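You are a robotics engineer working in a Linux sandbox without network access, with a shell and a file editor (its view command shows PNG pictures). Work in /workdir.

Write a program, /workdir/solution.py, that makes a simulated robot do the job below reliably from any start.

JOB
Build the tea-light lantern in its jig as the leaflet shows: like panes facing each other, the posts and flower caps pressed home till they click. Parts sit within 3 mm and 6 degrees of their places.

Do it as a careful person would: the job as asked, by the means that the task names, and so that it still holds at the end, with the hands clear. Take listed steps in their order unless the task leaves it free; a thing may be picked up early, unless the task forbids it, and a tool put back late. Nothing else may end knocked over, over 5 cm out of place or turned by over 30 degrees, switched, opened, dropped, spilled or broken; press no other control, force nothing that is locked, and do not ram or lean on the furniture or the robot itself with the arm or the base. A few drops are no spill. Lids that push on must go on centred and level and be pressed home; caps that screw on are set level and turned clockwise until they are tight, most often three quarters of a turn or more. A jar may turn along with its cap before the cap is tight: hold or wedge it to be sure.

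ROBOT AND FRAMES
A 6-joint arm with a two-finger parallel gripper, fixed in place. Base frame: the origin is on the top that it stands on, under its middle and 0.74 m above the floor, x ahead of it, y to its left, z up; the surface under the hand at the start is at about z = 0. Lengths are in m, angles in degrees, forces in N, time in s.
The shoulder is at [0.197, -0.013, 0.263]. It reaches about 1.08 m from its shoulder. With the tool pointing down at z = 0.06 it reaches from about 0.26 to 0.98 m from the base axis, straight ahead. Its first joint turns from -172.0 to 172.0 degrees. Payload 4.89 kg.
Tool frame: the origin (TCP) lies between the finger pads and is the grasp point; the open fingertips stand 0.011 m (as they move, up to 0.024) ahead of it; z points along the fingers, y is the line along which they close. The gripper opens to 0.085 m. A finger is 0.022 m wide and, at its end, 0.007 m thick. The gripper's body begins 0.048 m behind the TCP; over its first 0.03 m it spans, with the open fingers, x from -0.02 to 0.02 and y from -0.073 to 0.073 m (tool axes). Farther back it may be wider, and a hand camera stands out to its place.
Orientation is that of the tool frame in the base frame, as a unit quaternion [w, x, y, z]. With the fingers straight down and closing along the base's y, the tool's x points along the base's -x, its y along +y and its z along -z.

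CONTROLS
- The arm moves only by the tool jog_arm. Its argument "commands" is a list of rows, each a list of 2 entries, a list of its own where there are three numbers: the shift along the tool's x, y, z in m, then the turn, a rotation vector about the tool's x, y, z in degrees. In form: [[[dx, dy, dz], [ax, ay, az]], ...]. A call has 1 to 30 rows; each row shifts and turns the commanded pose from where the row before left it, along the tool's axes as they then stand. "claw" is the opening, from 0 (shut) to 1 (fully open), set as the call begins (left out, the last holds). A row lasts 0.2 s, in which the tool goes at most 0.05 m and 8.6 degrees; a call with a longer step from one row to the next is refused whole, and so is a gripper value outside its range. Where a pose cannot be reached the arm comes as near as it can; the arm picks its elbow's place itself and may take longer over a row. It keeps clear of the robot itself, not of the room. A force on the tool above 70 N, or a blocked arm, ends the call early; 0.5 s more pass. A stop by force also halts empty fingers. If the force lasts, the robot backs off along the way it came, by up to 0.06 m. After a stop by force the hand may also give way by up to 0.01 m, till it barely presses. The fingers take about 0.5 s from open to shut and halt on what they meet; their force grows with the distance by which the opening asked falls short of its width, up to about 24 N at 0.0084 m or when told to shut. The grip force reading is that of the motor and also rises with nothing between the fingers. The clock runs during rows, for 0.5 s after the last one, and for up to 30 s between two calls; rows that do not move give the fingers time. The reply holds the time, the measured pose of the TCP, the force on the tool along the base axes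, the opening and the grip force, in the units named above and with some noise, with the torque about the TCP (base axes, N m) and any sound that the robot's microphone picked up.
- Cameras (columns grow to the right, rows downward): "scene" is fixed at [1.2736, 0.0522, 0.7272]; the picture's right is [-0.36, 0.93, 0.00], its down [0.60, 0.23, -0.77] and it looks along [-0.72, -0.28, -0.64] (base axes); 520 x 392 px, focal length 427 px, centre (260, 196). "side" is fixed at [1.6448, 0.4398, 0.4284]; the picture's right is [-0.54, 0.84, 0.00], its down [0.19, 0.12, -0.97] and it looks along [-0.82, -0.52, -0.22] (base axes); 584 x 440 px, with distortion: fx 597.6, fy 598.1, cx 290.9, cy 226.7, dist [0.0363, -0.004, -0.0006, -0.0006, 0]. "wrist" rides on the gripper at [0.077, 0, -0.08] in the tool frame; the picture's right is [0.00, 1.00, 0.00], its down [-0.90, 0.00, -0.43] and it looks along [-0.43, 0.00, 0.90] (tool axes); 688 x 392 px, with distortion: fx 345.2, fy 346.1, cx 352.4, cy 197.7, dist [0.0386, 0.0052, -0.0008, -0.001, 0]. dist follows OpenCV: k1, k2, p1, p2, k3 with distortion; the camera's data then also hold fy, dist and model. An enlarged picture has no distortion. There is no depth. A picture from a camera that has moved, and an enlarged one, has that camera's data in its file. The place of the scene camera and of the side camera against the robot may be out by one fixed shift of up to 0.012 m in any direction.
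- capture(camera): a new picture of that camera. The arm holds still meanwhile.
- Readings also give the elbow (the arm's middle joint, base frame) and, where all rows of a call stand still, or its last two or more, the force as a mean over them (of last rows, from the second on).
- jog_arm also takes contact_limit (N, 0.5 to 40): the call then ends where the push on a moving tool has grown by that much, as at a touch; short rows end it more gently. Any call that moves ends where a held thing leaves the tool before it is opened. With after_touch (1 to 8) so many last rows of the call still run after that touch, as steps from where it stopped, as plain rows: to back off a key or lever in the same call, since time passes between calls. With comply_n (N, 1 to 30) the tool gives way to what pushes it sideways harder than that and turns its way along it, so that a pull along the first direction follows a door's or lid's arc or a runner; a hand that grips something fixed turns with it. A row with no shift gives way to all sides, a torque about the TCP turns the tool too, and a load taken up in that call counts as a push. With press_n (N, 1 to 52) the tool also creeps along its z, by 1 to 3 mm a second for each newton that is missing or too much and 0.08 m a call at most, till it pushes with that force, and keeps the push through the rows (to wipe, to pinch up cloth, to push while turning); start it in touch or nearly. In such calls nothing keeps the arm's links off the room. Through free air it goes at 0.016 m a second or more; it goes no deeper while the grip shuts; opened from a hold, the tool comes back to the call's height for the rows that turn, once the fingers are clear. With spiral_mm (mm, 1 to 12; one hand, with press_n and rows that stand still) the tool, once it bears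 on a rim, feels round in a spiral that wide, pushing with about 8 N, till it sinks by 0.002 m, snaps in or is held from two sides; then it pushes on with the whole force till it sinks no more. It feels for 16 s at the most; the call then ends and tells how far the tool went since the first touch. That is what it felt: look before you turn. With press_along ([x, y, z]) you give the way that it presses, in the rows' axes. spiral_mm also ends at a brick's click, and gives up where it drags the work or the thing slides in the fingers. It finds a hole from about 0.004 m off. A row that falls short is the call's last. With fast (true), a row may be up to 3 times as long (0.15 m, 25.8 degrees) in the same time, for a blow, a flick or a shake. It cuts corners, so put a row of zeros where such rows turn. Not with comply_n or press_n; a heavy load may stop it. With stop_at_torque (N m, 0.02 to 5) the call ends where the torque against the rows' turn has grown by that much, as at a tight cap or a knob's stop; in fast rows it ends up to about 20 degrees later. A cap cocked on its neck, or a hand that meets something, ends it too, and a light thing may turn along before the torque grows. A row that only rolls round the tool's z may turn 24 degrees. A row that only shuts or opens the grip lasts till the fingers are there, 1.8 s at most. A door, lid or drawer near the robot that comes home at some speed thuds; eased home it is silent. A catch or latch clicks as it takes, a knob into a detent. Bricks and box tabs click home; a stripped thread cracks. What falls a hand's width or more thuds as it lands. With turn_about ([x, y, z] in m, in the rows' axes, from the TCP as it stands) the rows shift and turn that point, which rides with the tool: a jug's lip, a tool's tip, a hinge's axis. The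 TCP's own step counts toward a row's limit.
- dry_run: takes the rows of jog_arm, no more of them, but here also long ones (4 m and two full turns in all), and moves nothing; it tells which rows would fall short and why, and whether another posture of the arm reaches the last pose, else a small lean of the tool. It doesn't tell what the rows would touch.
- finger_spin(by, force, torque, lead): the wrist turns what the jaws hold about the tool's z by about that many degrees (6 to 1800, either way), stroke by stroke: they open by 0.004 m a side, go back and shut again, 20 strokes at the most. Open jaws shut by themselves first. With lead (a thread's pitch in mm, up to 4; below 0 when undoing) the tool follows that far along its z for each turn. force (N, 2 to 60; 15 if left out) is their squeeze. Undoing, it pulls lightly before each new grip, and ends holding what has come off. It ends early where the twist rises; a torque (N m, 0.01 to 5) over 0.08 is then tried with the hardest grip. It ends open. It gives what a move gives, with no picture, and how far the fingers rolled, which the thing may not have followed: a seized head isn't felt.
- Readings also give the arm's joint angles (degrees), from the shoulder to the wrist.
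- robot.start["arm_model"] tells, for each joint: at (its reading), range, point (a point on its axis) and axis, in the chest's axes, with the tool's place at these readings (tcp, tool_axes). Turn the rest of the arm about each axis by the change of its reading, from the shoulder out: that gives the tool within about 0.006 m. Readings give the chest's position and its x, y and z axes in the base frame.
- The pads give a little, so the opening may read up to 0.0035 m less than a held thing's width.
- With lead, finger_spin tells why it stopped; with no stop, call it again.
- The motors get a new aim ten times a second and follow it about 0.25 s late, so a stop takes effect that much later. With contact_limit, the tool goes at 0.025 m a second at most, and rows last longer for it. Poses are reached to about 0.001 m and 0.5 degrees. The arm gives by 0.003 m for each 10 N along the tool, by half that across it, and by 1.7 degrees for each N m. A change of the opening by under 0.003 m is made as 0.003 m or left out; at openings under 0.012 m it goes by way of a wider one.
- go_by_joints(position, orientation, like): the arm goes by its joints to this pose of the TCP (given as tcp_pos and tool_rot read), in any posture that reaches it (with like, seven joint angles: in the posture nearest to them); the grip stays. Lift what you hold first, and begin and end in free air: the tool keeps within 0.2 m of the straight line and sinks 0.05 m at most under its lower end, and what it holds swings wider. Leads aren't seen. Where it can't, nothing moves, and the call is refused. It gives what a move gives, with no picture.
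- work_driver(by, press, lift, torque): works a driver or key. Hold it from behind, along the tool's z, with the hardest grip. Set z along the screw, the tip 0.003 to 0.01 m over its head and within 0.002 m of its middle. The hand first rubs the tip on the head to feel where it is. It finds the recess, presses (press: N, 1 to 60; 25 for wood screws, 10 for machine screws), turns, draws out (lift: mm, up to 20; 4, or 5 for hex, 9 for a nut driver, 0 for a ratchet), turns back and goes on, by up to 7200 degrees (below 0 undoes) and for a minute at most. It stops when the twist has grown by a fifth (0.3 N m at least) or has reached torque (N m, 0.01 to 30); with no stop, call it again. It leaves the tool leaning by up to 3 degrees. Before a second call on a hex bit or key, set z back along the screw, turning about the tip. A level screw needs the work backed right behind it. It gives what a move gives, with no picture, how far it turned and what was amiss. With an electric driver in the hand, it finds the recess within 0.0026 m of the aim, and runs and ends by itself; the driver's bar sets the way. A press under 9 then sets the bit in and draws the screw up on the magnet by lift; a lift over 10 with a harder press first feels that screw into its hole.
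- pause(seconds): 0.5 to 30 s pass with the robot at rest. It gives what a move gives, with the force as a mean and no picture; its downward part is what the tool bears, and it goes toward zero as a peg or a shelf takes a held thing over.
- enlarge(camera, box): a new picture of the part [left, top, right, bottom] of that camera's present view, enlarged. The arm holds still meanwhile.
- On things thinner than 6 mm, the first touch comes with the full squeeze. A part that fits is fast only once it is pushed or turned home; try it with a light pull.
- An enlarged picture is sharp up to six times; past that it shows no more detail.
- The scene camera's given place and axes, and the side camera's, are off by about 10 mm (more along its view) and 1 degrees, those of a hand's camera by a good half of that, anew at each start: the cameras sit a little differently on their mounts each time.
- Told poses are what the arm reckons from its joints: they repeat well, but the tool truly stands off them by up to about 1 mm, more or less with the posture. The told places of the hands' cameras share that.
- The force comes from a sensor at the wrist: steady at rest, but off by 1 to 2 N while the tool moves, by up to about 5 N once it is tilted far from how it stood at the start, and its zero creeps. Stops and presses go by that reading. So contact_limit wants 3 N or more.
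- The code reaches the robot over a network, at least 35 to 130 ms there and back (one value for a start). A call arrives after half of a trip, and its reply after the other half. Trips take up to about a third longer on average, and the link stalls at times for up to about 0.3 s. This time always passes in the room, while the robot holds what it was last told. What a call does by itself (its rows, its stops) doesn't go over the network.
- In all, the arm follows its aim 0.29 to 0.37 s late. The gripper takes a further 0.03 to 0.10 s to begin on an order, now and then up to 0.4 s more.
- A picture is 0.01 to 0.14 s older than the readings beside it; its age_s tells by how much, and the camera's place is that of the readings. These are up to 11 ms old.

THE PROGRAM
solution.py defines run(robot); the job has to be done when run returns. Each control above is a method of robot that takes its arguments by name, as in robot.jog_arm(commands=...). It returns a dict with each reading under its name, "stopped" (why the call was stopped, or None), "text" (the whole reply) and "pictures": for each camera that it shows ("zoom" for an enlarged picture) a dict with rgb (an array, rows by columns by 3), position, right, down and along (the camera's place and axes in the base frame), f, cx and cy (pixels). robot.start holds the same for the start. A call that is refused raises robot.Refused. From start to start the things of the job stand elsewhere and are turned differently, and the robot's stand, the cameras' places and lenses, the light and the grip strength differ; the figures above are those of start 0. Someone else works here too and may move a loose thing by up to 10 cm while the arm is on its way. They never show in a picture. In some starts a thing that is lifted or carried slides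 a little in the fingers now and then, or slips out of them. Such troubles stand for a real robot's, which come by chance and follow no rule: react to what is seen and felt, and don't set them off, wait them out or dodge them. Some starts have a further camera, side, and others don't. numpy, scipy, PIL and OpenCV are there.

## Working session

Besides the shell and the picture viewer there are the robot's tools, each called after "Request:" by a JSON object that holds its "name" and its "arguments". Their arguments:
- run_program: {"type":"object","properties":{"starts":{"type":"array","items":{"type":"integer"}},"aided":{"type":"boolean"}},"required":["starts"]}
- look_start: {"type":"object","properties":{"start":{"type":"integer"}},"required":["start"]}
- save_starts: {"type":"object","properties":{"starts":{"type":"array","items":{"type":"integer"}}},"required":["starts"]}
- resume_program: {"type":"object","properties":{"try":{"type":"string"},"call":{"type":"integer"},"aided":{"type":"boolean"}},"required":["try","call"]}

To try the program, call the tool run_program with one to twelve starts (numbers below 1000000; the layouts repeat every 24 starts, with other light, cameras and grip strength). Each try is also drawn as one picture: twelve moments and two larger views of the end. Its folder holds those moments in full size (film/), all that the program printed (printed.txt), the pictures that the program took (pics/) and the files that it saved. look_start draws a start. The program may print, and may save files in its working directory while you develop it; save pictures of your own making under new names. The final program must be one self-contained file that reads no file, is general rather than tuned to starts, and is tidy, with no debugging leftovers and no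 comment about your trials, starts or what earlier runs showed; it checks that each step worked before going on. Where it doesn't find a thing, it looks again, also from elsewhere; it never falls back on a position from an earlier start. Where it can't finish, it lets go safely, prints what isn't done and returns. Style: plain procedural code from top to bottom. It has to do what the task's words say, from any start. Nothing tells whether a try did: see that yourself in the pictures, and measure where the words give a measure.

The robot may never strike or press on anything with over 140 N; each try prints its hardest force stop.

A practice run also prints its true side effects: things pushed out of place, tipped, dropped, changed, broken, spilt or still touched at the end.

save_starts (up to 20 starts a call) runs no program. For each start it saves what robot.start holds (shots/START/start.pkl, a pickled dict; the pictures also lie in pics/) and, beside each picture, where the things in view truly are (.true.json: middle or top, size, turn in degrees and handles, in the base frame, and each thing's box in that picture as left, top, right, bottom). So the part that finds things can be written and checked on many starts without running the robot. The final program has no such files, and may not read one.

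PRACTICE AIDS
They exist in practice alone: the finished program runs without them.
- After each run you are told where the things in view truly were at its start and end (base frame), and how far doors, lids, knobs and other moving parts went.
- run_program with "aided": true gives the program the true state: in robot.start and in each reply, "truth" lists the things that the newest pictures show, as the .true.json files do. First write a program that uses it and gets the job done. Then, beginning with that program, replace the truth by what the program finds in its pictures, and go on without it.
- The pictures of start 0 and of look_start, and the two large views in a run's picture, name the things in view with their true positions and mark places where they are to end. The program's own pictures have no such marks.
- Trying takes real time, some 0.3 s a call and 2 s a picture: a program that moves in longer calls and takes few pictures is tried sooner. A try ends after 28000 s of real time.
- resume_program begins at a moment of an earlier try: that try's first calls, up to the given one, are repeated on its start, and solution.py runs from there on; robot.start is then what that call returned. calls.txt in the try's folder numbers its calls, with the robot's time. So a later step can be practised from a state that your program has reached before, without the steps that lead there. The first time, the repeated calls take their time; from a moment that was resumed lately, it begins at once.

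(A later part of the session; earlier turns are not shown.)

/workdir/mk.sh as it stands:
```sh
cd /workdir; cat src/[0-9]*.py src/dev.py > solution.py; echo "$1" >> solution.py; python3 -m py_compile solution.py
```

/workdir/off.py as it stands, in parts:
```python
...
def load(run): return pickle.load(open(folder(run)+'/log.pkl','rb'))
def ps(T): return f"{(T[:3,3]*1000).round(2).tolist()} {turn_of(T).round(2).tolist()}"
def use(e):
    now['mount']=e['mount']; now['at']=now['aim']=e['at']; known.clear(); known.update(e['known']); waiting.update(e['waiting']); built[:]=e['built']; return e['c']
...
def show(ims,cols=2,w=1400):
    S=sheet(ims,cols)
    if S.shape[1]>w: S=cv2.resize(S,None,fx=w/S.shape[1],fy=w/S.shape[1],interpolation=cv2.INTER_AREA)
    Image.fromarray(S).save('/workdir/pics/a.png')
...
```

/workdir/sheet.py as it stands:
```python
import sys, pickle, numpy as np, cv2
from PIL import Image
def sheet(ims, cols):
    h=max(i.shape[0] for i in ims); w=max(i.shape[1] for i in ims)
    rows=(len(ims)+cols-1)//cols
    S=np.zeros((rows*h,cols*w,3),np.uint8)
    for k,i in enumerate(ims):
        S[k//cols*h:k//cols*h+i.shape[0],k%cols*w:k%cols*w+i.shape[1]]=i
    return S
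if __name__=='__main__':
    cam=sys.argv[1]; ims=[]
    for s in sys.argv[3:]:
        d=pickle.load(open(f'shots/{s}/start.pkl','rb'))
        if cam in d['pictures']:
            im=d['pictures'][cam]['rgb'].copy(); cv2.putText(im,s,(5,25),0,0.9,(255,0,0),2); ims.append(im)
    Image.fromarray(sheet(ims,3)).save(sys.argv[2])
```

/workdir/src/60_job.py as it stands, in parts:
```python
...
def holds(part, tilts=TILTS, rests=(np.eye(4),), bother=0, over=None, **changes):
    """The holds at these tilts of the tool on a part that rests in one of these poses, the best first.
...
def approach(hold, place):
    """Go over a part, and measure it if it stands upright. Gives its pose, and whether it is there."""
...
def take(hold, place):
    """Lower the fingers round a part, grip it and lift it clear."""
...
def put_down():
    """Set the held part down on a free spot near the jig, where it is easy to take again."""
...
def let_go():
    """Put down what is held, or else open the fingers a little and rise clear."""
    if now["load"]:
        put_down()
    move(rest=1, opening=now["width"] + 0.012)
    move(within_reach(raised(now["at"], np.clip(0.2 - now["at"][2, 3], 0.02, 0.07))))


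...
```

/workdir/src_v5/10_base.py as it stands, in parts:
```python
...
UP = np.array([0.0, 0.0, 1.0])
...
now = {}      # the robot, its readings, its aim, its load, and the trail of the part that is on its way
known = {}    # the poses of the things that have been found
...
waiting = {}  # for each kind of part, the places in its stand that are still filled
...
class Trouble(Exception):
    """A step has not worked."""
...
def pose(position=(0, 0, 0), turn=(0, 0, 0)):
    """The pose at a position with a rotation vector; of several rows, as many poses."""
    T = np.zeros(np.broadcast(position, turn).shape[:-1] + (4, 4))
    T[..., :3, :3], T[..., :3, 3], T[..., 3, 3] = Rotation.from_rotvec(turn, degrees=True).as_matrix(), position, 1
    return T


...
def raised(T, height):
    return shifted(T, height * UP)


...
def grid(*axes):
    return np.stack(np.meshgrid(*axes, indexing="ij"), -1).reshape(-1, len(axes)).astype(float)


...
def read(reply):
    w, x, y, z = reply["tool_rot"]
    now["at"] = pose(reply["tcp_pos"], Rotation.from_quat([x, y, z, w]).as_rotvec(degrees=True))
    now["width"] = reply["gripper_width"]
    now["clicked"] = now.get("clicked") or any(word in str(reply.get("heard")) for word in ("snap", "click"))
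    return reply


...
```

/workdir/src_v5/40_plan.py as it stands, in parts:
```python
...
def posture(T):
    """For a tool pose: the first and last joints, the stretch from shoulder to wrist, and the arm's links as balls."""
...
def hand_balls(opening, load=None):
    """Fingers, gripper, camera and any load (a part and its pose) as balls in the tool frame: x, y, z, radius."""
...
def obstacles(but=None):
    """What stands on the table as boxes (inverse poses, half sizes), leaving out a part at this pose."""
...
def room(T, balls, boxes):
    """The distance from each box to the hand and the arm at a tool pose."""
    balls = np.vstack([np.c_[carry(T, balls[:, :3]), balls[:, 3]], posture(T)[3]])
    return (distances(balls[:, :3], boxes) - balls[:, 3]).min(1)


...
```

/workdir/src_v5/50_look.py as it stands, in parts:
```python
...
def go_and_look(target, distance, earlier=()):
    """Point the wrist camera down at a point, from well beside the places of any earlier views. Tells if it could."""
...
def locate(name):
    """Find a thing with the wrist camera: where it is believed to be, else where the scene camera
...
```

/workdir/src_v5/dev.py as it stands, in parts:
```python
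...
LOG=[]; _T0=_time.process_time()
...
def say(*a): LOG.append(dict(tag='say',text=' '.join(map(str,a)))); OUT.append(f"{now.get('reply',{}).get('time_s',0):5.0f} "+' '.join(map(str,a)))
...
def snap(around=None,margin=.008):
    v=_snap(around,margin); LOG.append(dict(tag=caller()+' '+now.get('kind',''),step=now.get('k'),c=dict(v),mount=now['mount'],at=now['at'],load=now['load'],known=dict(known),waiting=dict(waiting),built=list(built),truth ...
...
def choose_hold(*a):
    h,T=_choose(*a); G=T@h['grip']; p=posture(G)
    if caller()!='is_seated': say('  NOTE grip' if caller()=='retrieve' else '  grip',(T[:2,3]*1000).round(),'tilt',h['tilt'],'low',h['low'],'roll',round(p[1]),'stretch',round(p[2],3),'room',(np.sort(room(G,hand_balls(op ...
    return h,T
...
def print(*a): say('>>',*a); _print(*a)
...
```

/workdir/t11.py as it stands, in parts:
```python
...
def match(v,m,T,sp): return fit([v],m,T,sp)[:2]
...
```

View /workdir/pics/a.png

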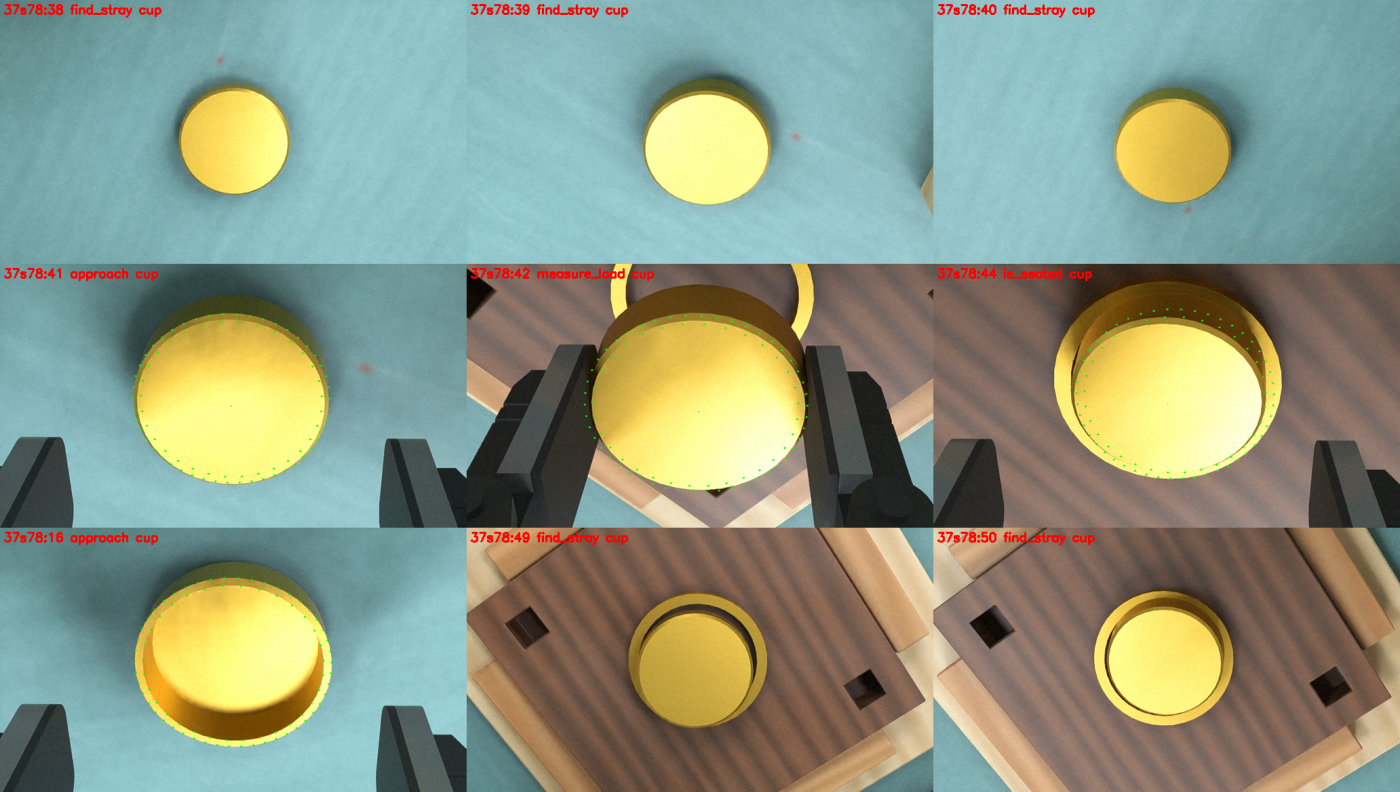

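```bash
cd /workdir && python3 - <<'EOF'
import glob,pickle,re
for d in sorted(glob.glob('runs/0[23]*_start*')):
    try: t=open(d+'/out.txt').read().split('\n')
    except: continue
    kind=None; seen=set()
    for l in t:
        m=re.match(r'\s*\d+ (cup|tea light|post|pane|roof frame|cap) ',l)
        if m: kind=m.group(1)
        if 'stray' in l and kind in('cup','tea light','roof frame') and kind not in seen:
            seen.add(kind); print(d[5:],kind,l.split('|')[-1][-6:], 'forced' if any('DEV drop' in x and kind in x for x in t) else 'real')
EOF
ls runs | tail -30 | tr '\n' ' '; du -sh runs; df -h . | tail -1
```

```text
029_start27 cup 6] t13 forced
029_start27 roof frame .4] t0 forced
029_start31 cup .2] t0 forced
029_start31 tea light .4] t0 forced
029_start31 roof frame 7] t67 forced
029_start32 cup .3] t0 forced
029_start32 roof frame 3] t12 forced
033_start36 cup 7] t10 real
037_start78 cup ] t180 real
035_start49 035_start50 035_start52 035_start54 035_start57 035_start60 036_start61 036_start62 036_start63 036_start64 036_start65 036_start66 036_start67 036_start68 036_start69 036_start70 036_start71 036_start72 037_start61 037_start65 037_start73 037_start74 037_start75 037_start76 037_start77 037_start78 037_start79 037_start80 037_start81 037_start82 13G	runs
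/dev/vda        252G   15G   67G  18% /
```

```bash
cd /workdir && grep -n "tea light" -A9 runs/037_start61/out.txt | head -14 | cut -c1-150; python3 - <<'EOF'
from off import *
L=load('37s61'); ims=[]
for i,e in enumerate(L):
    if 'tea' in e['tag'] or ('roof' in e['tag']): print(i,e['tag']); ims.append(e['c']['rgb'])
show(ims,3)
EOF
```

```text
15:   68 tea light 
16-   72   #16 look tea  0.94 d0, roof 0.85 d2
17-   72   grip [636. 498.] tilt 0.0 low 0.005 roll -14 stretch 0.65 room [ 7. 68. 77.]
18-   76   #17 approach [0.4, -0.5, 0.0] [0.0, 0.0, 0.0] 1.00 | true-est [0.2, -0.5, 0.0] t0
19-   88   #18 measure_load [-0.2, 0.1, -0.3] [-0.2, 0.1, -0.0] 0.96 | true-est [-0.6, -0.5, 0.6] t0
20-   88   #19 measure_lantern [-0.1, 0.1, 0.0] [0.0, 0.0, -0.1] 0.40 
21-   91    set_in touch True [0.3, -0.7, 4.3] 61.0 [-0.3, -0.4, 2.0]
22-   96   #20 is_seated [-0.2, -0.6, 0.0] [0.0, 0.0, 0.0] 1.00 
23-   96 post 
24-  100   #21 look post 0.83 d3, pane 0.80 d4
16 look_at tea light
17 approach tea light
18 measure_load tea light
19 measure_lantern tea light
20 is_seated tea light
65 look_at roof frame
66 approach roof frame
67 measure_load roof frame
68 measure_lantern roof frame
69 is_seated roof frame
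```

View /workdir/pics/a.png

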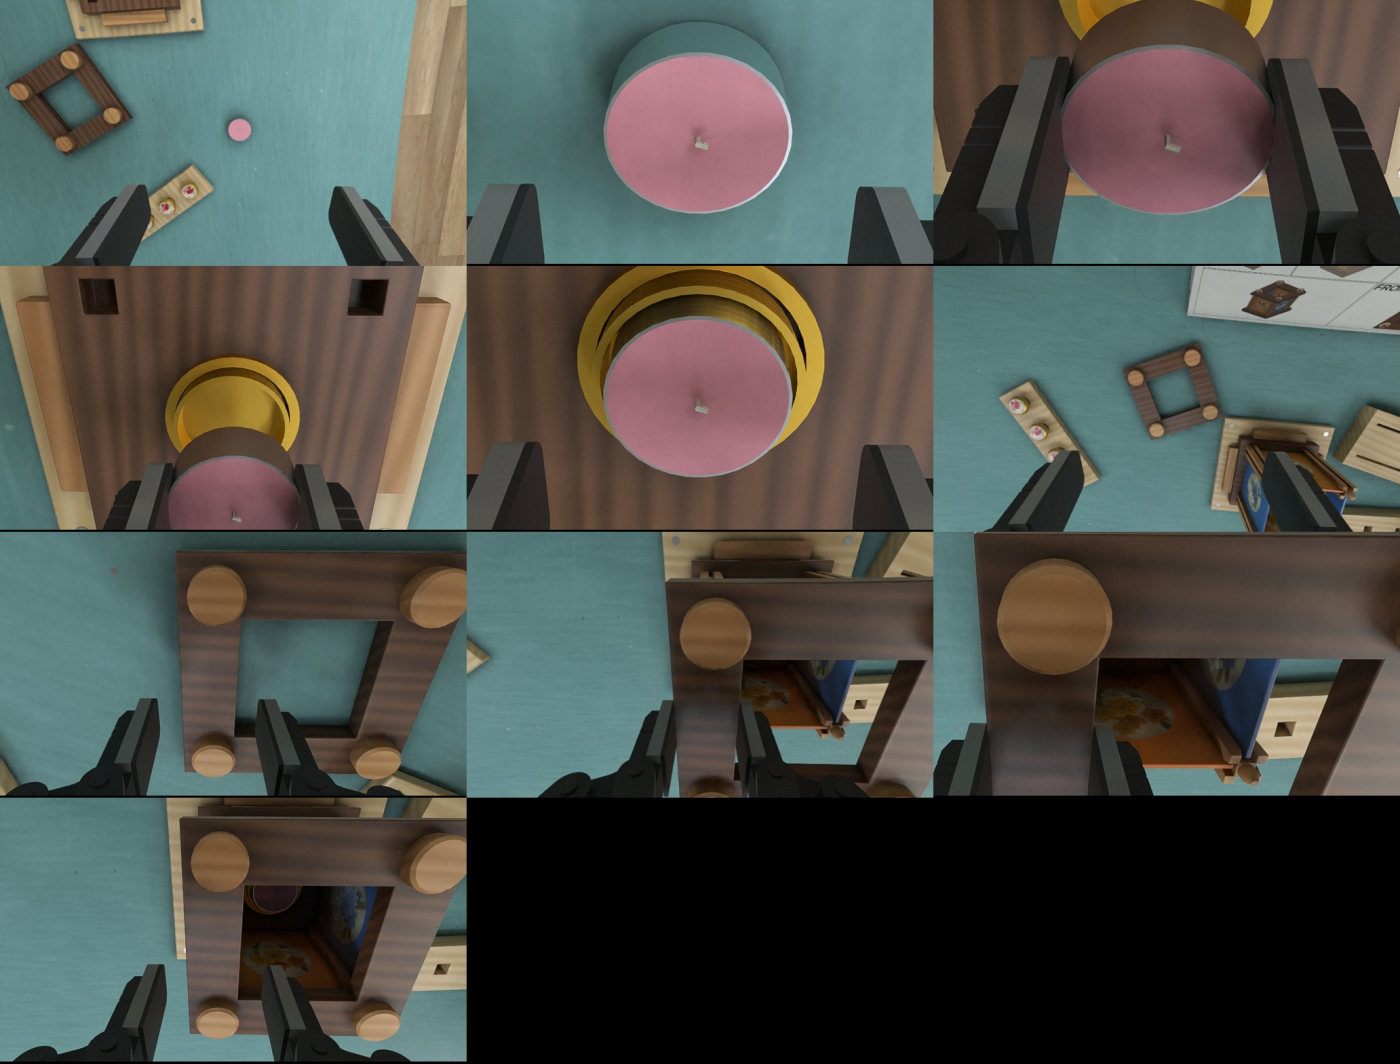

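```bash
cd /workdir && cat >> src/dev.py <<'EOF'
FLIPS={}; LOOKONLY=False
_fetch=fetch
def fetch(part):
    if now['k'] not in FLIPS: return _fetch(part)
    over=FLIPS.pop(now['k']); kind=part['kind']; locate(kind)
    hold,place=choose_hold(holds(part,(-65,) if over>100 else (-45,),(np.eye(4),),0,over,low=.001),[known[kind]])
    found,there=approach(hold,place); waiting[kind]=waiting[kind][:0]; now.update(source=found,trail=[place[:3,3]])
    take(hold,found); put_down(); now['tried']=[]; now['source']=found
    if LOOKONLY:
        let_go(); near=now['trail'][-1]*[1,1,0]+.02*UP
        for d in (.38,.25):
            views=[]
            while len(views)<3 and go_and_look(near,d,views):
                views.append(snap(near+grid([-1,1],[-1,1],[0])*.05 if d<.3 else None))
            [e for e in LOG if 'c' in e][-1].update(near=near,nviews=len(views),hints=[found],k=now['k'])
            t=[t for t in now['reply']['truth'] if kind.split()[0] in t['name']]; say('NOTE flipped',sum('c' in e for e in LOG)-1,[(t['centre'],t['tilt']) for t in t])
            if t: near=np.array(t[0]['centre'])
        raise StopIteration
    raise Trouble('DEV flip')
_install2=install
def install(part):
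    try: _install2(part)
    except StopIteration: pass
EOF
bash mk.sh "ONLY=[0,1]; FLIPS={0:120,1:120}; LOOKONLY=True"
```

```text
(no output)
```

Request:
{"name": "run_program", "arguments": {"starts": [83,84,85,86], "aided": true}}

```text
start 83: the program ran to its end; ended at 125 s after 63 calls; force stops 0; side effects: none; picture: runs/038_start83/film.png
truly, at the start (base frame, m): brass cup middle [0.539, -0.423, 0.006], turned 175.0 degrees; pink tea light middle [0.712, -0.452, 0.008], turned -11.0 degrees; orange pane middle [0.337, -0.371, 0.054], turned 176.0 degrees; blue pane middle [0.222, -0.363, 0.054], turned 176.0 degrees; orange pane middle [0.218, -0.42, 0.054], turned 176.0 degrees; blue pane middle [0.333, -0.427, 0.054], turned 176.0 degrees; roof frame middle [0.677, -0.323, 0.011], turned 83.0 degrees; corner post middle [0.366, -0.232, 0.068], turned 151.0 degrees; corner post middle [0.318, -0.205, 0.068], turned 151.0 degrees; corner post middle [0.27, -0.178, 0.068], turned 151.0 degrees; corner post middle [0.222, -0.151, 0.068], turned 151.0 degrees; flower cap middle [0.882, -0.163, 0.026], turned -143.0 degrees; flower cap middle [0.913, -0.204, 0.026], turned -93.0 degrees; flower cap middle [0.945, -0.246, 0.026], turned -43.0 degrees; flower cap middle [0.976, -0.288, 0.026], turned 7.0 degrees; lantern foot middle [0.5, -0.285, 0.02], turned 180.0 degrees
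truly, at the end (base frame, m): brass cup middle [0.568, -0.032, 0.006], turned 32.0 degrees; pink tea light middle [0.568, -0.026, 0.019], turned -48.0 degrees; orange pane middle [0.337, -0.371, 0.054], turned 176.0 degrees; blue pane middle [0.222, -0.363, 0.054], turned 176.0 degrees; orange pane middle [0.218, -0.42, 0.054], turned 176.0 degrees; blue pane middle [0.333, -0.427, 0.054], turned 176.0 degrees; roof frame middle [0.677, -0.323, 0.011], turned 83.0 degrees; corner post middle [0.366, -0.232, 0.068], turned 151.0 degrees; corner post middle [0.318, -0.205, 0.068], turned 151.0 degrees; corner post middle [0.27, -0.178, 0.068], turned 151.0 degrees; corner post middle [0.221, -0.152, 0.068], turned 151.0 degrees; flower cap middle [0.882, -0.163, 0.026], turned -143.0 degrees; flower cap middle [0.913, -0.204, 0.026], turned -93.0 degrees; flower cap middle [0.945, -0.246, 0.026], turned -43.0 degrees; flower cap middle [0.976, -0.288, 0.026], turned 7.0 degrees; lantern foot middle [0.5, -0.285, 0.02], turned 180.0 degrees
The tea light: the arm did not get where it was sent.
The tea light: the arm did not get where it was sent.
The tea light: the arm did not get where it was sent.
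The tea light: the arm did not get where it was sent.
Stopped, as the tea light could not be set in. Not done: cup, tea light, post, post, post, post, pane, pane, pane, pane, roof frame, cap, cap, cap, cap.

start 84: the program ran to its end; ended at 142 s after 82 calls; force stops 0; side effects: none; picture: runs/038_start84/film.png
truly, at the start (base frame, m): brass cup middle [0.742, -0.228, 0.006], turned -164.0 degrees; pink tea light middle [0.513, -0.02, 0.008], turned 72.0 degrees; orange pane middle [0.721, -0.388, 0.054], turned -44.0 degrees; blue pane middle [0.803, -0.469, 0.054], turned -44.0 degrees; orange pane middle [0.843, -0.428, 0.054], turned -44.0 degrees; blue pane middle [0.761, -0.347, 0.054], turned -44.0 degrees; roof frame middle [0.393, -0.374, 0.011], turned -51.0 degrees; corner post middle [0.563, -0.455, 0.068], turned -50.0 degrees; corner post middle [0.598, -0.498, 0.068], turned -50.0 degrees; corner post middle [0.633, -0.54, 0.068], turned -50.0 degrees; corner post middle [0.668, -0.583, 0.068], turned -50.0 degrees; flower cap middle [0.369, 0.028, 0.026], turned -63.0 degrees; flower cap middle [0.416, 0.052, 0.026], turned -13.0 degrees; flower cap middle [0.462, 0.076, 0.026], turned 37.0 degrees; flower cap middle [0.508, 0.1, 0.026], turned 87.0 degrees; post stand middle [0.616, -0.519, 0.01], turned -50.0 degrees
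truly, at the end (base frame, m): brass cup middle [0.591, -0.258, 0.033], turned -179.0 degrees; pink tea light middle [0.329, -0.19, 0.008], turned -131.0 degrees; orange pane middle [0.721, -0.388, 0.054], turned -44.0 degrees; blue pane middle [0.803, -0.469, 0.054], turned -44.0 degrees; orange pane middle [0.843, -0.428, 0.054], turned -44.0 degrees; blue pane middle [0.761, -0.347, 0.054], turned -44.0 degrees; roof frame middle [0.393, -0.374, 0.011], turned -51.0 degrees; corner post middle [0.563, -0.455, 0.068], turned -50.0 degrees; corner post middle [0.598, -0.498, 0.068], turned -50.0 degrees; corner post middle [0.633, -0.54, 0.068], turned -50.0 degrees; corner post middle [0.668, -0.583, 0.068], turned -50.0 degrees; flower cap middle [0.369, 0.028, 0.026], turned -63.0 degrees; flower cap middle [0.416, 0.052, 0.026], turned -13.0 degrees; flower cap middle [0.462, 0.076, 0.026], turned 37.0 degrees; flower cap middle [0.508, 0.1, 0.026], turned 87.0 degrees; lantern foot middle [0.591, -0.258, 0.02], turned -45.0 degrees
The cup: the hand has no room or reach for it.
The lantern is built.

start 85: the program ran to its end; ended at 176 s after 104 calls; force stops 0; side effects: none; picture: runs/038_start85/film.png
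truly, at the start (base frame, m): brass cup middle [0.58, 0.385, 0.006], turned -74.0 degrees; pink tea light middle [0.637, 0.498, 0.008], turned 129.0 degrees; orange pane middle [0.466, 0.068, 0.054], turned -150.0 degrees; blue pane middle [0.366, 0.01, 0.054], turned -150.0 degrees; orange pane middle [0.395, -0.039, 0.054], turned -150.0 degrees; blue pane middle [0.494, 0.019, 0.054], turned -150.0 degrees; roof frame middle [0.78, 0.265, 0.011], turned 70.0 degrees; corner post middle [0.383, 0.192, 0.068], turned -131.0 degrees; corner post middle [0.347, 0.15, 0.068], turned -131.0 degrees; corner post middle [0.311, 0.109, 0.068], turned -131.0 degrees; corner post middle [0.275, 0.067, 0.068], turned -131.0 degrees; flower cap middle [0.775, 0.5, 0.026], turned -102.0 degrees; flower cap middle [0.826, 0.489, 0.026], turned -52.0 degrees; flower cap middle [0.877, 0.479, 0.026], turned -2.0 degrees; flower cap middle [0.928, 0.468, 0.026], turned 48.0 degrees; leaflet middle [0.78, -0.046, 0.133], turned -135.0 degrees
truly, at the end (base frame, m): brass cup middle [0.556, 0.223, 0.033], turned -91.0 degrees; pink tea light middle [0.623, 0.483, 0.008], turned -110.0 degrees; orange pane middle [0.466, 0.068, 0.054], turned -150.0 degrees; blue pane middle [0.366, 0.01, 0.054], turned -150.0 degrees; orange pane middle [0.395, -0.039, 0.054], turned -150.0 degrees; blue pane middle [0.494, 0.019, 0.054], turned -150.0 degrees; roof frame middle [0.78, 0.265, 0.011], turned 70.0 degrees; corner post middle [0.383, 0.192, 0.068], turned -131.0 degrees; corner post middle [0.347, 0.15, 0.068], turned -131.0 degrees; corner post middle [0.311, 0.109, 0.068], turned -131.0 degrees; corner post middle [0.275, 0.067, 0.068], turned -131.0 degrees; flower cap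 middle [0.775, 0.5, 0.026], turned -102.0 degrees; flower cap middle [0.826, 0.489, 0.026], turned -52.0 degrees; flower cap middle [0.877, 0.479, 0.026], turned -2.0 degrees; flower cap middle [0.928, 0.468, 0.026], turned 48.0 degrees; peg strip middle [0.851, 0.484, 0.014], turned -102.0 degrees
The cup: it slipped out of the fingers.
The lantern is built.

start 86: the program ran to its end; ended at 158 s after 87 calls; force stops 0; side effects: none; picture: runs/038_start86/film.png
truly, at the start (base frame, m): brass cup middle [0.111, -0.45, 0.006], turned -131.0 degrees; pink tea light middle [0.166, -0.62, 0.008], turned 136.0 degrees; orange pane middle [0.287, -0.801, 0.054], turned -91.0 degrees; blue pane middle [0.286, -0.916, 0.054], turned -91.0 degrees; orange pane middle [0.343, -0.917, 0.054], turned -91.0 degrees; blue pane middle [0.344, -0.802, 0.054], turned -91.0 degrees; roof frame middle [0.394, -0.322, 0.011], turned 4.0 degrees; corner post middle [0.175, -0.766, 0.068], turned -89.0 degrees; corner post middle [0.176, -0.821, 0.068], turned -89.0 degrees; corner post middle [0.177, -0.876, 0.068], turned -89.0 degrees; corner post middle [0.178, -0.931, 0.068], turned -89.0 degrees; flower cap middle [0.265, -0.159, 0.026], turned -72.0 degrees; flower cap middle [0.314, -0.143, 0.026], turned -22.0 degrees; flower cap middle [0.363, -0.126, 0.026], turned 28.0 degrees; flower cap middle [0.413, -0.11, 0.026], turned 78.0 degrees; peg strip middle [0.339, -0.134, 0.014], turned -72.0 degrees
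truly, at the end (base frame, m): brass cup middle [0.023, -0.62, 0.006], turned 98.0 degrees; pink tea light middle [0.022, -0.622, 0.019], turned 138.0 degrees; orange pane middle [0.287, -0.801, 0.054], turned -91.0 degrees; blue pane middle [0.286, -0.916, 0.054], turned -91.0 degrees; orange pane middle [0.343, -0.917, 0.054], turned -91.0 degrees; blue pane middle [0.344, -0.802, 0.054], turned -91.0 degrees; roof frame middle [0.394, -0.322, 0.011], turned 4.0 degrees; corner post middle [0.175, -0.766, 0.068], turned -89.0 degrees; corner post middle [0.176, -0.821, 0.068], turned -89.0 degrees; corner post middle [0.177, -0.876, 0.068], turned -89.0 degrees; corner post middle [0.178, -0.931, 0.068], turned -89.0 degrees; flower cap middle [0.265, -0.159, 0.026], turned -72.0 degrees; flower cap middle [0.314, -0.143, 0.026], turned -22.0 degrees; flower cap middle [0.363, -0.126, 0.026], turned 28.0 degrees; flower cap middle [0.413, -0.11, 0.026], turned 78.0 degrees; lantern foot middle [0.285, -0.55, 0.02], turned -90.0 degrees
The lantern is built.
```

```bash
cd /workdir && for s in 83 84 85 86; do echo == $s; sed -n '/ cup $/,$p' runs/038_start$s/out.txt | grep -v "look " | cut -c1-190 | head -28; done
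```

```text
== 83
   30 cup 
   34   grip [ 539. -423.] tilt -65.0 low 0.001 roll -20 stretch 0.766 room [ 3.  6. 11.]
   39   #9 approach [-0.3, -0.7, 0.0] [0.0, 0.0, 0.0] 0.88 | true-est [0.6, 0.2, 0.5] t0
   54    put_down touch False [93.7, 260.9, 17.8] 45.6 [0.1, 0.6, 1.8]
   70 NOTE flipped 12 [([0.568, -0.032, 0.006], 180)]
   82 NOTE flipped 15 [([0.568, -0.032, 0.006], 180)]
   82 tea light 
   87   grip [ 713. -452.] tilt -65.0 low 0.001 roll -84 stretch 0.71 room [ 3.  3. 21.]
   95   #17 approach [-0.7, 0.1, 0.0] [0.0, 0.0, -0.0] 1.00 | true-est [0.7, 0.6, 0.0] t0
  109   ! None stopped in row 24: the arm was blocked (forearm on something [0.5727, -0.0263, 0.1063]
  109    travel touch True [94.0, 270.9, 76.2] 106.3 [0.1, 0.1, 3.2]
  109 >> The tea light: the arm did not get where it was sent.
  112   ! None stopped in row 3: the arm was blocked (forearm on something  [0.5755, -0.0253, 0.1048]
  112    travel touch True [96.8, 271.9, 74.6] 104.8 [-0.7, 0.3, 1.4]
  112 >> The tea light: the arm did not get where it was sent.
  115   ! None stopped in row 3: the arm was blocked (forearm on something  [0.5763, -0.026, 0.105]
  115    travel touch True [97.6, 271.2, 74.9] 105.0 [-1.2, 0.7, 2.3]
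  115 >> The tea light: the arm did not get where it was sent.
  117   ! None stopped in row 3: the arm was blocked (forearm on something  [0.5766, -0.0263, 0.1032]
  117    travel touch True [97.9, 270.9, 73.0] 103.2 [-1.1, -0.2, 2.7]
  117 >> The tea light: the arm did not get where it was sent.
  117 >> Stopped, as the tea light could not be set in. Not done: cup, tea light, post, post, post, post, pane, pane, pane, pane, roof frame, cap, cap, cap, cap.
  120   ! None stopped in row 3: the arm was blocked (forearm on something  [0.5765, -0.0255, 0.104]
  120    travel touch True [97.8, 271.6, 73.8] 104.0 [-0.6, -0.3, 1.9]
  122   ! None stopped in row 5: the arm was blocked (forearm on something  [0.5733, -0.0224, 0.1048]
  122    run touch True [94.6, 274.8, 74.7] 104.8 [-1.2, 0.3, 2.5]
cpu 9
== 84
   55 cup 
   60 >> The cup: the hand has no room or reach for it.
   64   grip [ 741. -227.] tilt 0.0 low 0.003 roll 106 stretch 0.605 room [ 6. 24. 37.]
   68   #16 approach [-0.0, 0.2, 0.0] [0.0, 0.0, 0.0] 0.89 | true-est [-0.2, 0.8, 0.5] t0
   79   #17 measure_load [0.4, -0.2, -0.3] [-0.1, -0.3, 0.0] 0.75 | true-est [-0.3, 0.9, -0.1] t0
   79   #18 measure_lantern [0.3, -0.1, 0.0] [0.0, 0.0, 0.1] 0.54 
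   82    set_in touch True [0.4, -0.3, 0.7] 52.7 [0.0, -0.2, 0.3]
   87   #19 is_seated [-0.2, 0.3, 0.0] [0.0, 0.0, 0.0] 0.65 
   87 tea light 
   91   grip [512. -20.] tilt -65.0 low 0.001 roll 45 stretch 0.312 room [ 3. 47. 53.]
   95   #21 approach [-0.4, -0.2, 0.0] [0.0, 0.0, -0.0] 1.00 | true-est [-0.3, 0.9, 0.0] t0
  111    put_down touch False [-158.8, 227.2, 15.5] 45.8 [0.3, -0.4, 0.2]
  128 NOTE flipped 24 [([0.329, -0.19, 0.008], 180)]
  140 NOTE flipped 27 [([0.329, -0.19, 0.008], 180)]
  140 >> The lantern is built.
cpu 7
== 85
   51 cup 
   54   grip [580. 385.] tilt -65.0 low 0.001 roll -26 stretch 0.74 room [ 3. 15. 26.]
   59   #15 approach [-0.1, -0.3, 0.0] [0.0, 0.0, 0.0] 0.95 | true-est [-0.2, 0.2, 0.5] t0
   68   ! thud stopped in row 5: the held thing left the tool; the commande [0.5585, 0.4031, 0.1928]
   68   DROP from [580.0, 385.0, 0.0]
   68     [([0.615, 0.35, 0.006], 0)]
   68     [([0.615, 0.35, 0.006], 0)]
   68 >> The cup: it slipped out of the fingers.
   76   #18 is_seated [-0.6, -1.2, 0.0] [0.0, 0.0, 0.0] 0.14 
   88   NOTE #21 stray 3 views [558.0, 403.0] 0.69 [615.0, 350.0, 5.0] t 2 | true-est [-0.1, 0.5, 1.2] t0
  100   NOTE #24 stray 3 views [615.0, 350.0] 0.81 [615.0, 350.0, 5.0] t 0 | true-est [0.1, 0.3, 0.5] t0
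  100   NOTE grip [615. 350.] tilt 0.0 low 0.003 roll -27 stretch 0.541 room [ 5. 27. 42.]
  104   #25 approach [-0.1, -0.2, 0.0] [0.0, -0.0, -0.0] 0.84 | true-est [-0.1, -0.1, 0.5] t0
  115   #26 measure_load [-0.0, -0.1, 0.0] [-0.6, -0.2, 0.0] 0.74 | true-est [-0.1, 0.3, -0.4] t1
  115   #27 measure_lantern [-0.1, -0.0, 0.0] [0.0, 0.0, 0.1] 0.56 
  118    set_in touch True [0.7, -0.1, 1.1] 52.8 [0.0, 0.2, 1.2]
  122   #28 is_seated [0.5, 0.2, 0.0] [0.0, 0.0, -0.0] 0.69 
  122 tea light 
  126   grip [636. 498.] tilt -65.0 low 0.001 roll -53 stretch 0.747 room [ 3. 80. 90.]
  131   #30 approach [-0.6, -0.4, 0.0] [0.0, 0.0, -0.0] 1.00 | true-est [0.4, -0.5, 0.0] t0
  146    put_down touch False [251.0, 152.0, 14.5] 44.7 [-0.6, -2.3, -1.8]
  162 NOTE flipped 33 [([0.623, 0.483, 0.008], 180)]
  174 NOTE flipped 36 [([0.623, 0.483, 0.008], 180)]
  174 >> The lantern is built.
cpu 11
== 86
   56 cup 
   61   grip [ 111. -449.] tilt -65.0 low 0.001 roll 1 stretch 0.619 room [ 3. 38. 45.]
   65   #15 approach [1.2, 0.3, 0.0] [0.0, 0.0, 0.0] 0.80 | true-est [-0.1, 0.0, 0.5] t0
   80    put_down touch False [-273.2, -90.4, 18.0] 45.9 [1.4, -0.3, -0.4]
   94 NOTE flipped 18 [([0.023, -0.62, 0.006], 180)]
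  107 NOTE flipped 21 [([0.023, -0.62, 0.006], 180)]
  107 tea light 
  110   grip [ 165. -619.] tilt -65.0 low 0.001 roll 21 stretch 0.678 room [ 3.  9. 30.]
  114   #23 approach [0.2, 0.8, 0.0] [0.0, 0.0, 0.0] 1.00 | true-est [-0.2, 0.7, -0.0] t0
  129    put_down touch False [-272.8, -91.6, 15.6] 45.8 [1.6, -0.3, -0.5]
  143 NOTE flipped 26 [([0.022, -0.622, 0.019], 180)]
  156 NOTE flipped 29 [([0.022, -0.622, 0.019], 180)]
  156 >> The lantern is built.
cpu 9
```

```bash
cd /workdir && grep -n "blocked" runs/038_start83/calls.txt | head -3 | cut -c1-600; ls runs/038_start83/film; tail -12 runs/038_start83/calls.txt | cut -c1-260
```

```text
00_0s.png
01_8s.png
02_15s.png
03_30s.png
04_45s.png
05_52s.png
06_67s.png
07_73s.png
08_94s.png
09_109s.png
10_117s.png
11_125s.png
52 97.7 s jog_arm
53 99.4 s jog_arm
54 100.7 s jog_arm
55 101.8 s jog_arm
56 109.0 s jog_arm
57 111.7 s jog_arm
58 114.6 s jog_arm
59 117.3 s jog_arm
60 120.0 s jog_arm
61 122.3 s jog_arm
62 123.4 s jog_arm
63 124.5 s jog_arm
```

View /workdir/runs/038_start83/film.png

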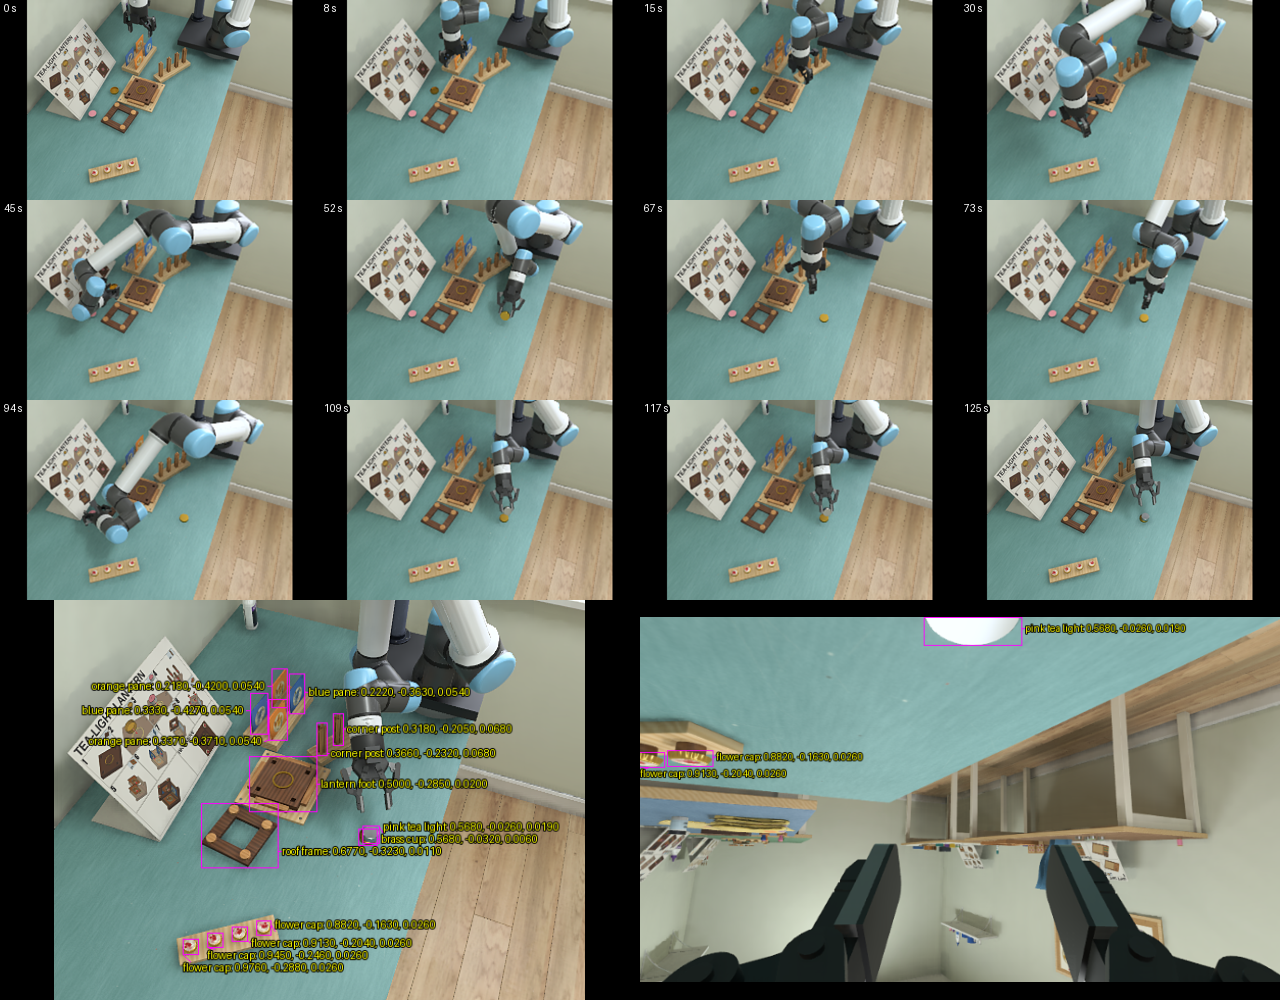

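```bash
cd /workdir && python3 - <<'EOF'
from off import *
ims=[np.array(Image.open('runs/038_start83/film/'+f).convert('RGB')) for f in ('05_52s.png','08_94s.png','09_109s.png','11_125s.png')]
print(ims[0].shape); show(ims,2,1400)
L=load('38s83')
for e in L[-3:]: print(e['tag'],ps(e['at']),posture(e['at'])[:3])
EOF
ls runs/038_start83; sed -n 40,57p runs/038_start83/calls.txt
```

```text
(400, 640, 3)
fetch cup [583.3, -6.4, 152.3] [155.88, 90.0, -0.36] (np.float64(-15.458269091505393), np.float64(104.54050451064023), np.float64(0.42750715265585776))
look_at tea light [739.9, -426.4, 306.0] [-165.44, -60.27, -14.49] (np.float64(-44.74194695409706), np.float64(95.31098968822195), np.float64(0.7341878927905343))
approach tea light [719.8, -441.5, 58.0] [58.21, -103.48, 36.84] (np.float64(-27.682071281281317), np.float64(-81.5181607752449), np.float64(0.7098110705733449))
calls.txt
film
film.png
log.pkl
out.txt
pics
printed.txt
solution.py
40 73.3 s jog_arm
41 73.4 s enlarge
42 78.2 s jog_arm
43 78.3 s enlarge
44 82.5 s jog_arm
45 82.5 s enlarge
46 87.1 s jog_arm
47 87.2 s capture
48 94.1 s jog_arm
49 95.0 s jog_arm
50 95.1 s enlarge
51 96.0 s jog_arm
52 97.7 s jog_arm
53 99.4 s jog_arm
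54 100.7 s jog_arm
55 101.8 s jog_arm
56 109.0 s jog_arm
57 111.7 s jog_arm
```

View /workdir/pics/a.png

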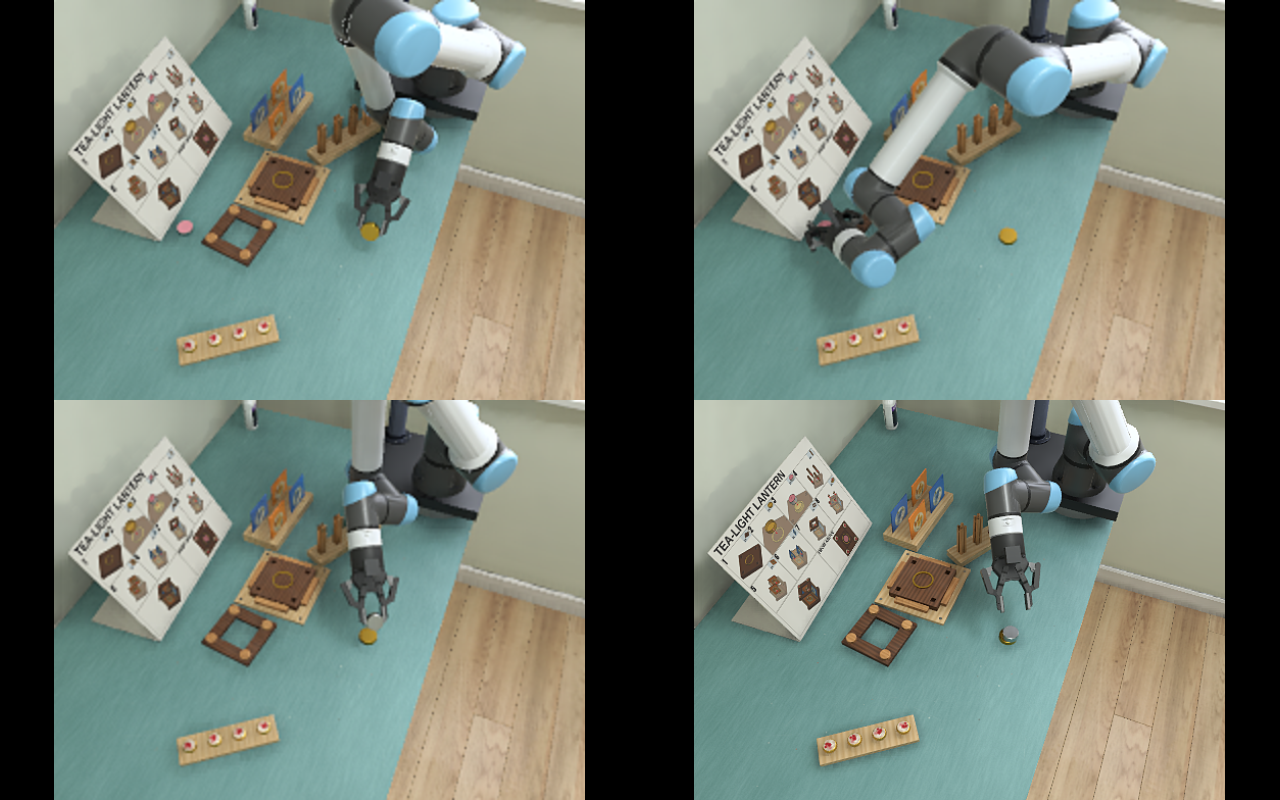

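```bash
cd /workdir && cat src/[0-9]*.py > solution.py && cat >> solution.py <<'EOF'
def run(robot):
    now.update(robot=robot,load=None); read(robot.start); now['aim']=now['at']
    s=robot.start; print({k:v for k,v in s.items() if k not in('pictures','truth','text','arm_model')})
    p=posture(now['at']); print(p[:3]); print((p[3]*1000).round())
EOF
python3 - <<'EOF'
import pickle
s=pickle.load(open('/workdir/shots/0/start.pkl','rb')); print(s['arm_model'])
EOF
```

```text
{'at': [-95.47, -9.49, 0.0, 119.21, 109.73, 89.99, -95.48], 'range': [[-170.0, 170.0], [-95.0, 112.0], [0.0, 0.0], [2.0, 164.0], [-66.0, 273.0], [-170.0, 170.0], [-175.0, 175.0]], 'point': [[0.06, 0.0, 0.0], [0.1974, -0.0132, 0.0], [0.1974, -0.0132, 0.0], [0.0737, 0.0691, 0.4192], [0.0384, -0.2982, 0.287], [0.1649, -0.3104, 0.287], [0.1553, -0.4099, 0.187]], 'axis': [[0.0, 0.0, 1.0], [0.9954, -0.0954, 0.0], [0.0, 0.0, 0.0], [0.9954, -0.0954, 0.0], [-0.9954, 0.0954, 0.0], [0.0954, 0.9954, -0.0002], [0.0001, -0.0002, -1.0]], 'slides': [False, False, False, False, False, False, False], 'tcp': [0.1554, -0.41, 0.0449], 'tool_axes': [[-1.0, -0.0001, -0.0001], [-0.0001, 1.0, -0.0002], [0.0001, -0.0002, -1.0]]}
```

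Request:
{"name": "resume_program", "arguments": {"try": "038_start83", "call": 56, "aided": true}}

```text
start 83: the program ran to its end; ended at 109 s after 0 calls; force stops 0; side effects: lantern light is still touched; picture: runs/039_start83/film.png
truly, at the start (base frame, m): brass cup middle [0.539, -0.423, 0.006], turned 175.0 degrees; pink tea light middle [0.712, -0.452, 0.008], turned -11.0 degrees; orange pane middle [0.337, -0.371, 0.054], turned 176.0 degrees; blue pane middle [0.222, -0.363, 0.054], turned 176.0 degrees; orange pane middle [0.218, -0.42, 0.054], turned 176.0 degrees; blue pane middle [0.333, -0.427, 0.054], turned 176.0 degrees; roof frame middle [0.677, -0.323, 0.011], turned 83.0 degrees; corner post middle [0.366, -0.232, 0.068], turned 151.0 degrees; corner post middle [0.318, -0.205, 0.068], turned 151.0 degrees; corner post middle [0.27, -0.178, 0.068], turned 151.0 degrees; corner post middle [0.222, -0.151, 0.068], turned 151.0 degrees; flower cap middle [0.882, -0.163, 0.026], turned -143.0 degrees; flower cap middle [0.913, -0.204, 0.026], turned -93.0 degrees; flower cap middle [0.945, -0.246, 0.026], turned -43.0 degrees; flower cap middle [0.976, -0.288, 0.026], turned 7.0 degrees; lantern foot middle [0.5, -0.285, 0.02], turned 180.0 degrees
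truly, at the end (base frame, m): brass cup middle [0.568, -0.032, 0.006], turned 32.0 degrees; pink tea light middle [0.587, -0.017, 0.101], turned -70.0 degrees; orange pane middle [0.337, -0.371, 0.054], turned 176.0 degrees; blue pane middle [0.222, -0.363, 0.054], turned 176.0 degrees; orange pane middle [0.218, -0.42, 0.054], turned 176.0 degrees; blue pane middle [0.333, -0.427, 0.054], turned 176.0 degrees; roof frame middle [0.677, -0.323, 0.011], turned 83.0 degrees; corner post middle [0.366, -0.232, 0.068], turned 151.0 degrees; corner post middle [0.318, -0.205, 0.068], turned 151.0 degrees; corner post middle [0.27, -0.178, 0.068], turned 151.0 degrees; corner post middle [0.222, -0.152, 0.068], turned 151.0 degrees; flower cap middle [0.882, -0.163, 0.026], turned -143.0 degrees; flower cap middle [0.913, -0.204, 0.026], turned -93.0 degrees; flower cap middle [0.945, -0.246, 0.026], turned -43.0 degrees; flower cap middle [0.976, -0.288, 0.026], turned 7.0 degrees; lantern foot middle [0.5, -0.285, 0.02], turned 180.0 degrees
{'stopped': 'stopped in row 24: the arm was blocked (forearm on something outside); the commanded pose is now the measured one', 'time_s': 109.0, 'tcp_pos': [0.5726, -0.026, 0.1066], 'tool_rot': [0.449, -0.232, 0.855, 0.115], 'ft_force': [0.1, 0.1, 3.2], 'moment': [-0.17, 0.33, -0.06], 'gripper_width': 0.0376, 'grip_force': 43.5, 'joint angles': [-41.8, 38.8, 0.0, 144.3, 207.8, 38.9, -60.3], 'elbow': [0.2629, -0.1718, 0.5939], "joints allow a turn about the tool's z of": [230.0, -110.0], 'the forearm leant on something, up to 128 N': '', 'chest position': [0.0001, 0.0001, 0.263], 'chest axes': [[1.0, 0.0, 0.0], [0.0, 1.0, 0.0], [0.0, 0.0, 1.0]], 'hardest press of base, trunk or arm so far': '107 N', 'stops so far': 1, 'stopped in row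 24': 'the arm was blocked (forearm on something outside); the commanded pose is now the measured one'}
(np.float64(-41.8134423890788), np.float64(-60.2095666199787), np.float64(0.25230866351114317))
[[ 400. -124.  245.   60.]
 [ 332.  -63.  203.   60.]
 [ 243. -163.  203.   60.]
 [ 245. -165.  252.   60.]
 [ 247. -167.  301.   60.]
 [ 249. -169.  350.   60.]
 [ 251. -170.  398.   60.]
 [ 253. -172.  447.   60.]
 [ 255. -174.  496.   60.]
 [ 257. -176.  545.   60.]
 [ 259. -178.  594.   60.]
 [ 359.  -66.  594.   80.]]
```

```bash
cd /workdir && sed -n 1,8p runs/038_start83/out.txt | cut -c1-220; python3 - <<'EOF'
from off import *
L=load('38s83'); e=L[-1]; use(e)
for k,T in known.items(): print(k,ps(T))
print(waiting)
T=pose([0.5726,-0.026,0.1066],Rotation.from_quat([-0.232,0.855,0.115,0.449]).as_rotvec(degrees=True))
for dz in (0,-.03,-.06): print((room(raised(T,dz),hand_balls(.052),obstacles())*1000).round(), (posture(raised(T,dz))[3][2]*1000).round())
EOF
```

```text
    1   guess foot 0.77, leaf 0.80, cup 0.93, tea  0.91, post 0.71, pane 0.77, roof 0.84, cap 0.82
    4   #0 look foot 0.80 d34, cup 0.97 d36, tea  0.91 d31, post 0.63 d98, roof 0.85 d30
   19 calibrated [499.9, -285.0, 0.0] [0.0, 0.0, 0.0] [-1.7, 4.3, 10.1] [0.3, -0.3, -0.3]
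   23   #5 look leaf 0.85 d40, cup 0.95 d4, tea  0.94 d3, pane 0.77 d33
   26   #6 look post 0.67 d21, cup 0.96 d2, roof 0.83 d5
   30   #7 look cap 0.84 d22, tea  0.92 d1
   30 cup 
   34   #8 look cup 0.97 d2, tea  0.94 d1, roof 0.85 d1
foot [499.85, -285.05, 0.0] [0.0, 0.0, 0.02]
leaflet [559.17, -503.83, 0.0] [-0.0, -0.0, -178.75]
cup [538.69, -422.55, 0.0] [0.0, 0.0, 0.0]
tea light [712.64, -452.3, 0.0] [0.0, 0.0, 0.0]
post [482.17, -220.15, 0.0] [0.0, 0.0, 0.07]
pane [277.36, -395.22, 0.0] [0.0, 0.0, 176.09]
roof frame [676.38, -323.14, 0.0] [0.0, 0.0, 82.94]
cap [929.07, -225.57, 0.0] [0.0, 0.0, 126.78]
{'cup': array([], shape=(0, 3), dtype=float64), 'tea light': array([[0., 0., 0.]]), 'post': array([[-0.0825,  0.    ,  0.02  ],
       [-0.0275,  0.    ,  0.02  ],
       [ 0.0275,  0.    ,  0.02  ],
       [ 0.0825,  0.    ,  0.02  ]]), 'pane': array([[-0.0575, -0.0285,  0.006 ],
       [-0.0575,  0.0285,  0.006 ],
       [ 0.0575, -0.0285,  0.006 ],
       [ 0.0575,  0.0285,  0.006 ]]), 'roof frame': array([[0., 0., 0.]]), 'cap': array([[-0.078,  0.   ,  0.023],
       [-0.026,  0.   ,  0.023],
       [ 0.026,  0.   ,  0.023],
       [ 0.078,  0.   ,  0.023]])}
[ 66.  79. 247. 498. 463. 392. 106. 141. 109. 118. 342. 381.  98. 190.
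 276. 367.  86.  93.  99.  97. 172. 223. 163. 215. 192. 429. 380. 334.
 288.] [ 243. -163.  203.   60.]
[ 36.  57. 247. 473. 463. 387.  90. 130.  96. 107. 329. 378.  83. 170.
 269. 358.  64.  72.  93.  97. 161. 214. 151. 206. 175. 424. 376. 328.
 282.] [ 243. -163.  173.   60.]
[  6.  41. 247. 452. 463. 378.  79. 124.  88. 102. 316. 370.  75. 152.
 264. 352.  45.  54.  85.  97. 153. 207. 143. 199. 162. 422. 374. 326.
 279.] [ 243. -163.  143.   60.]
```

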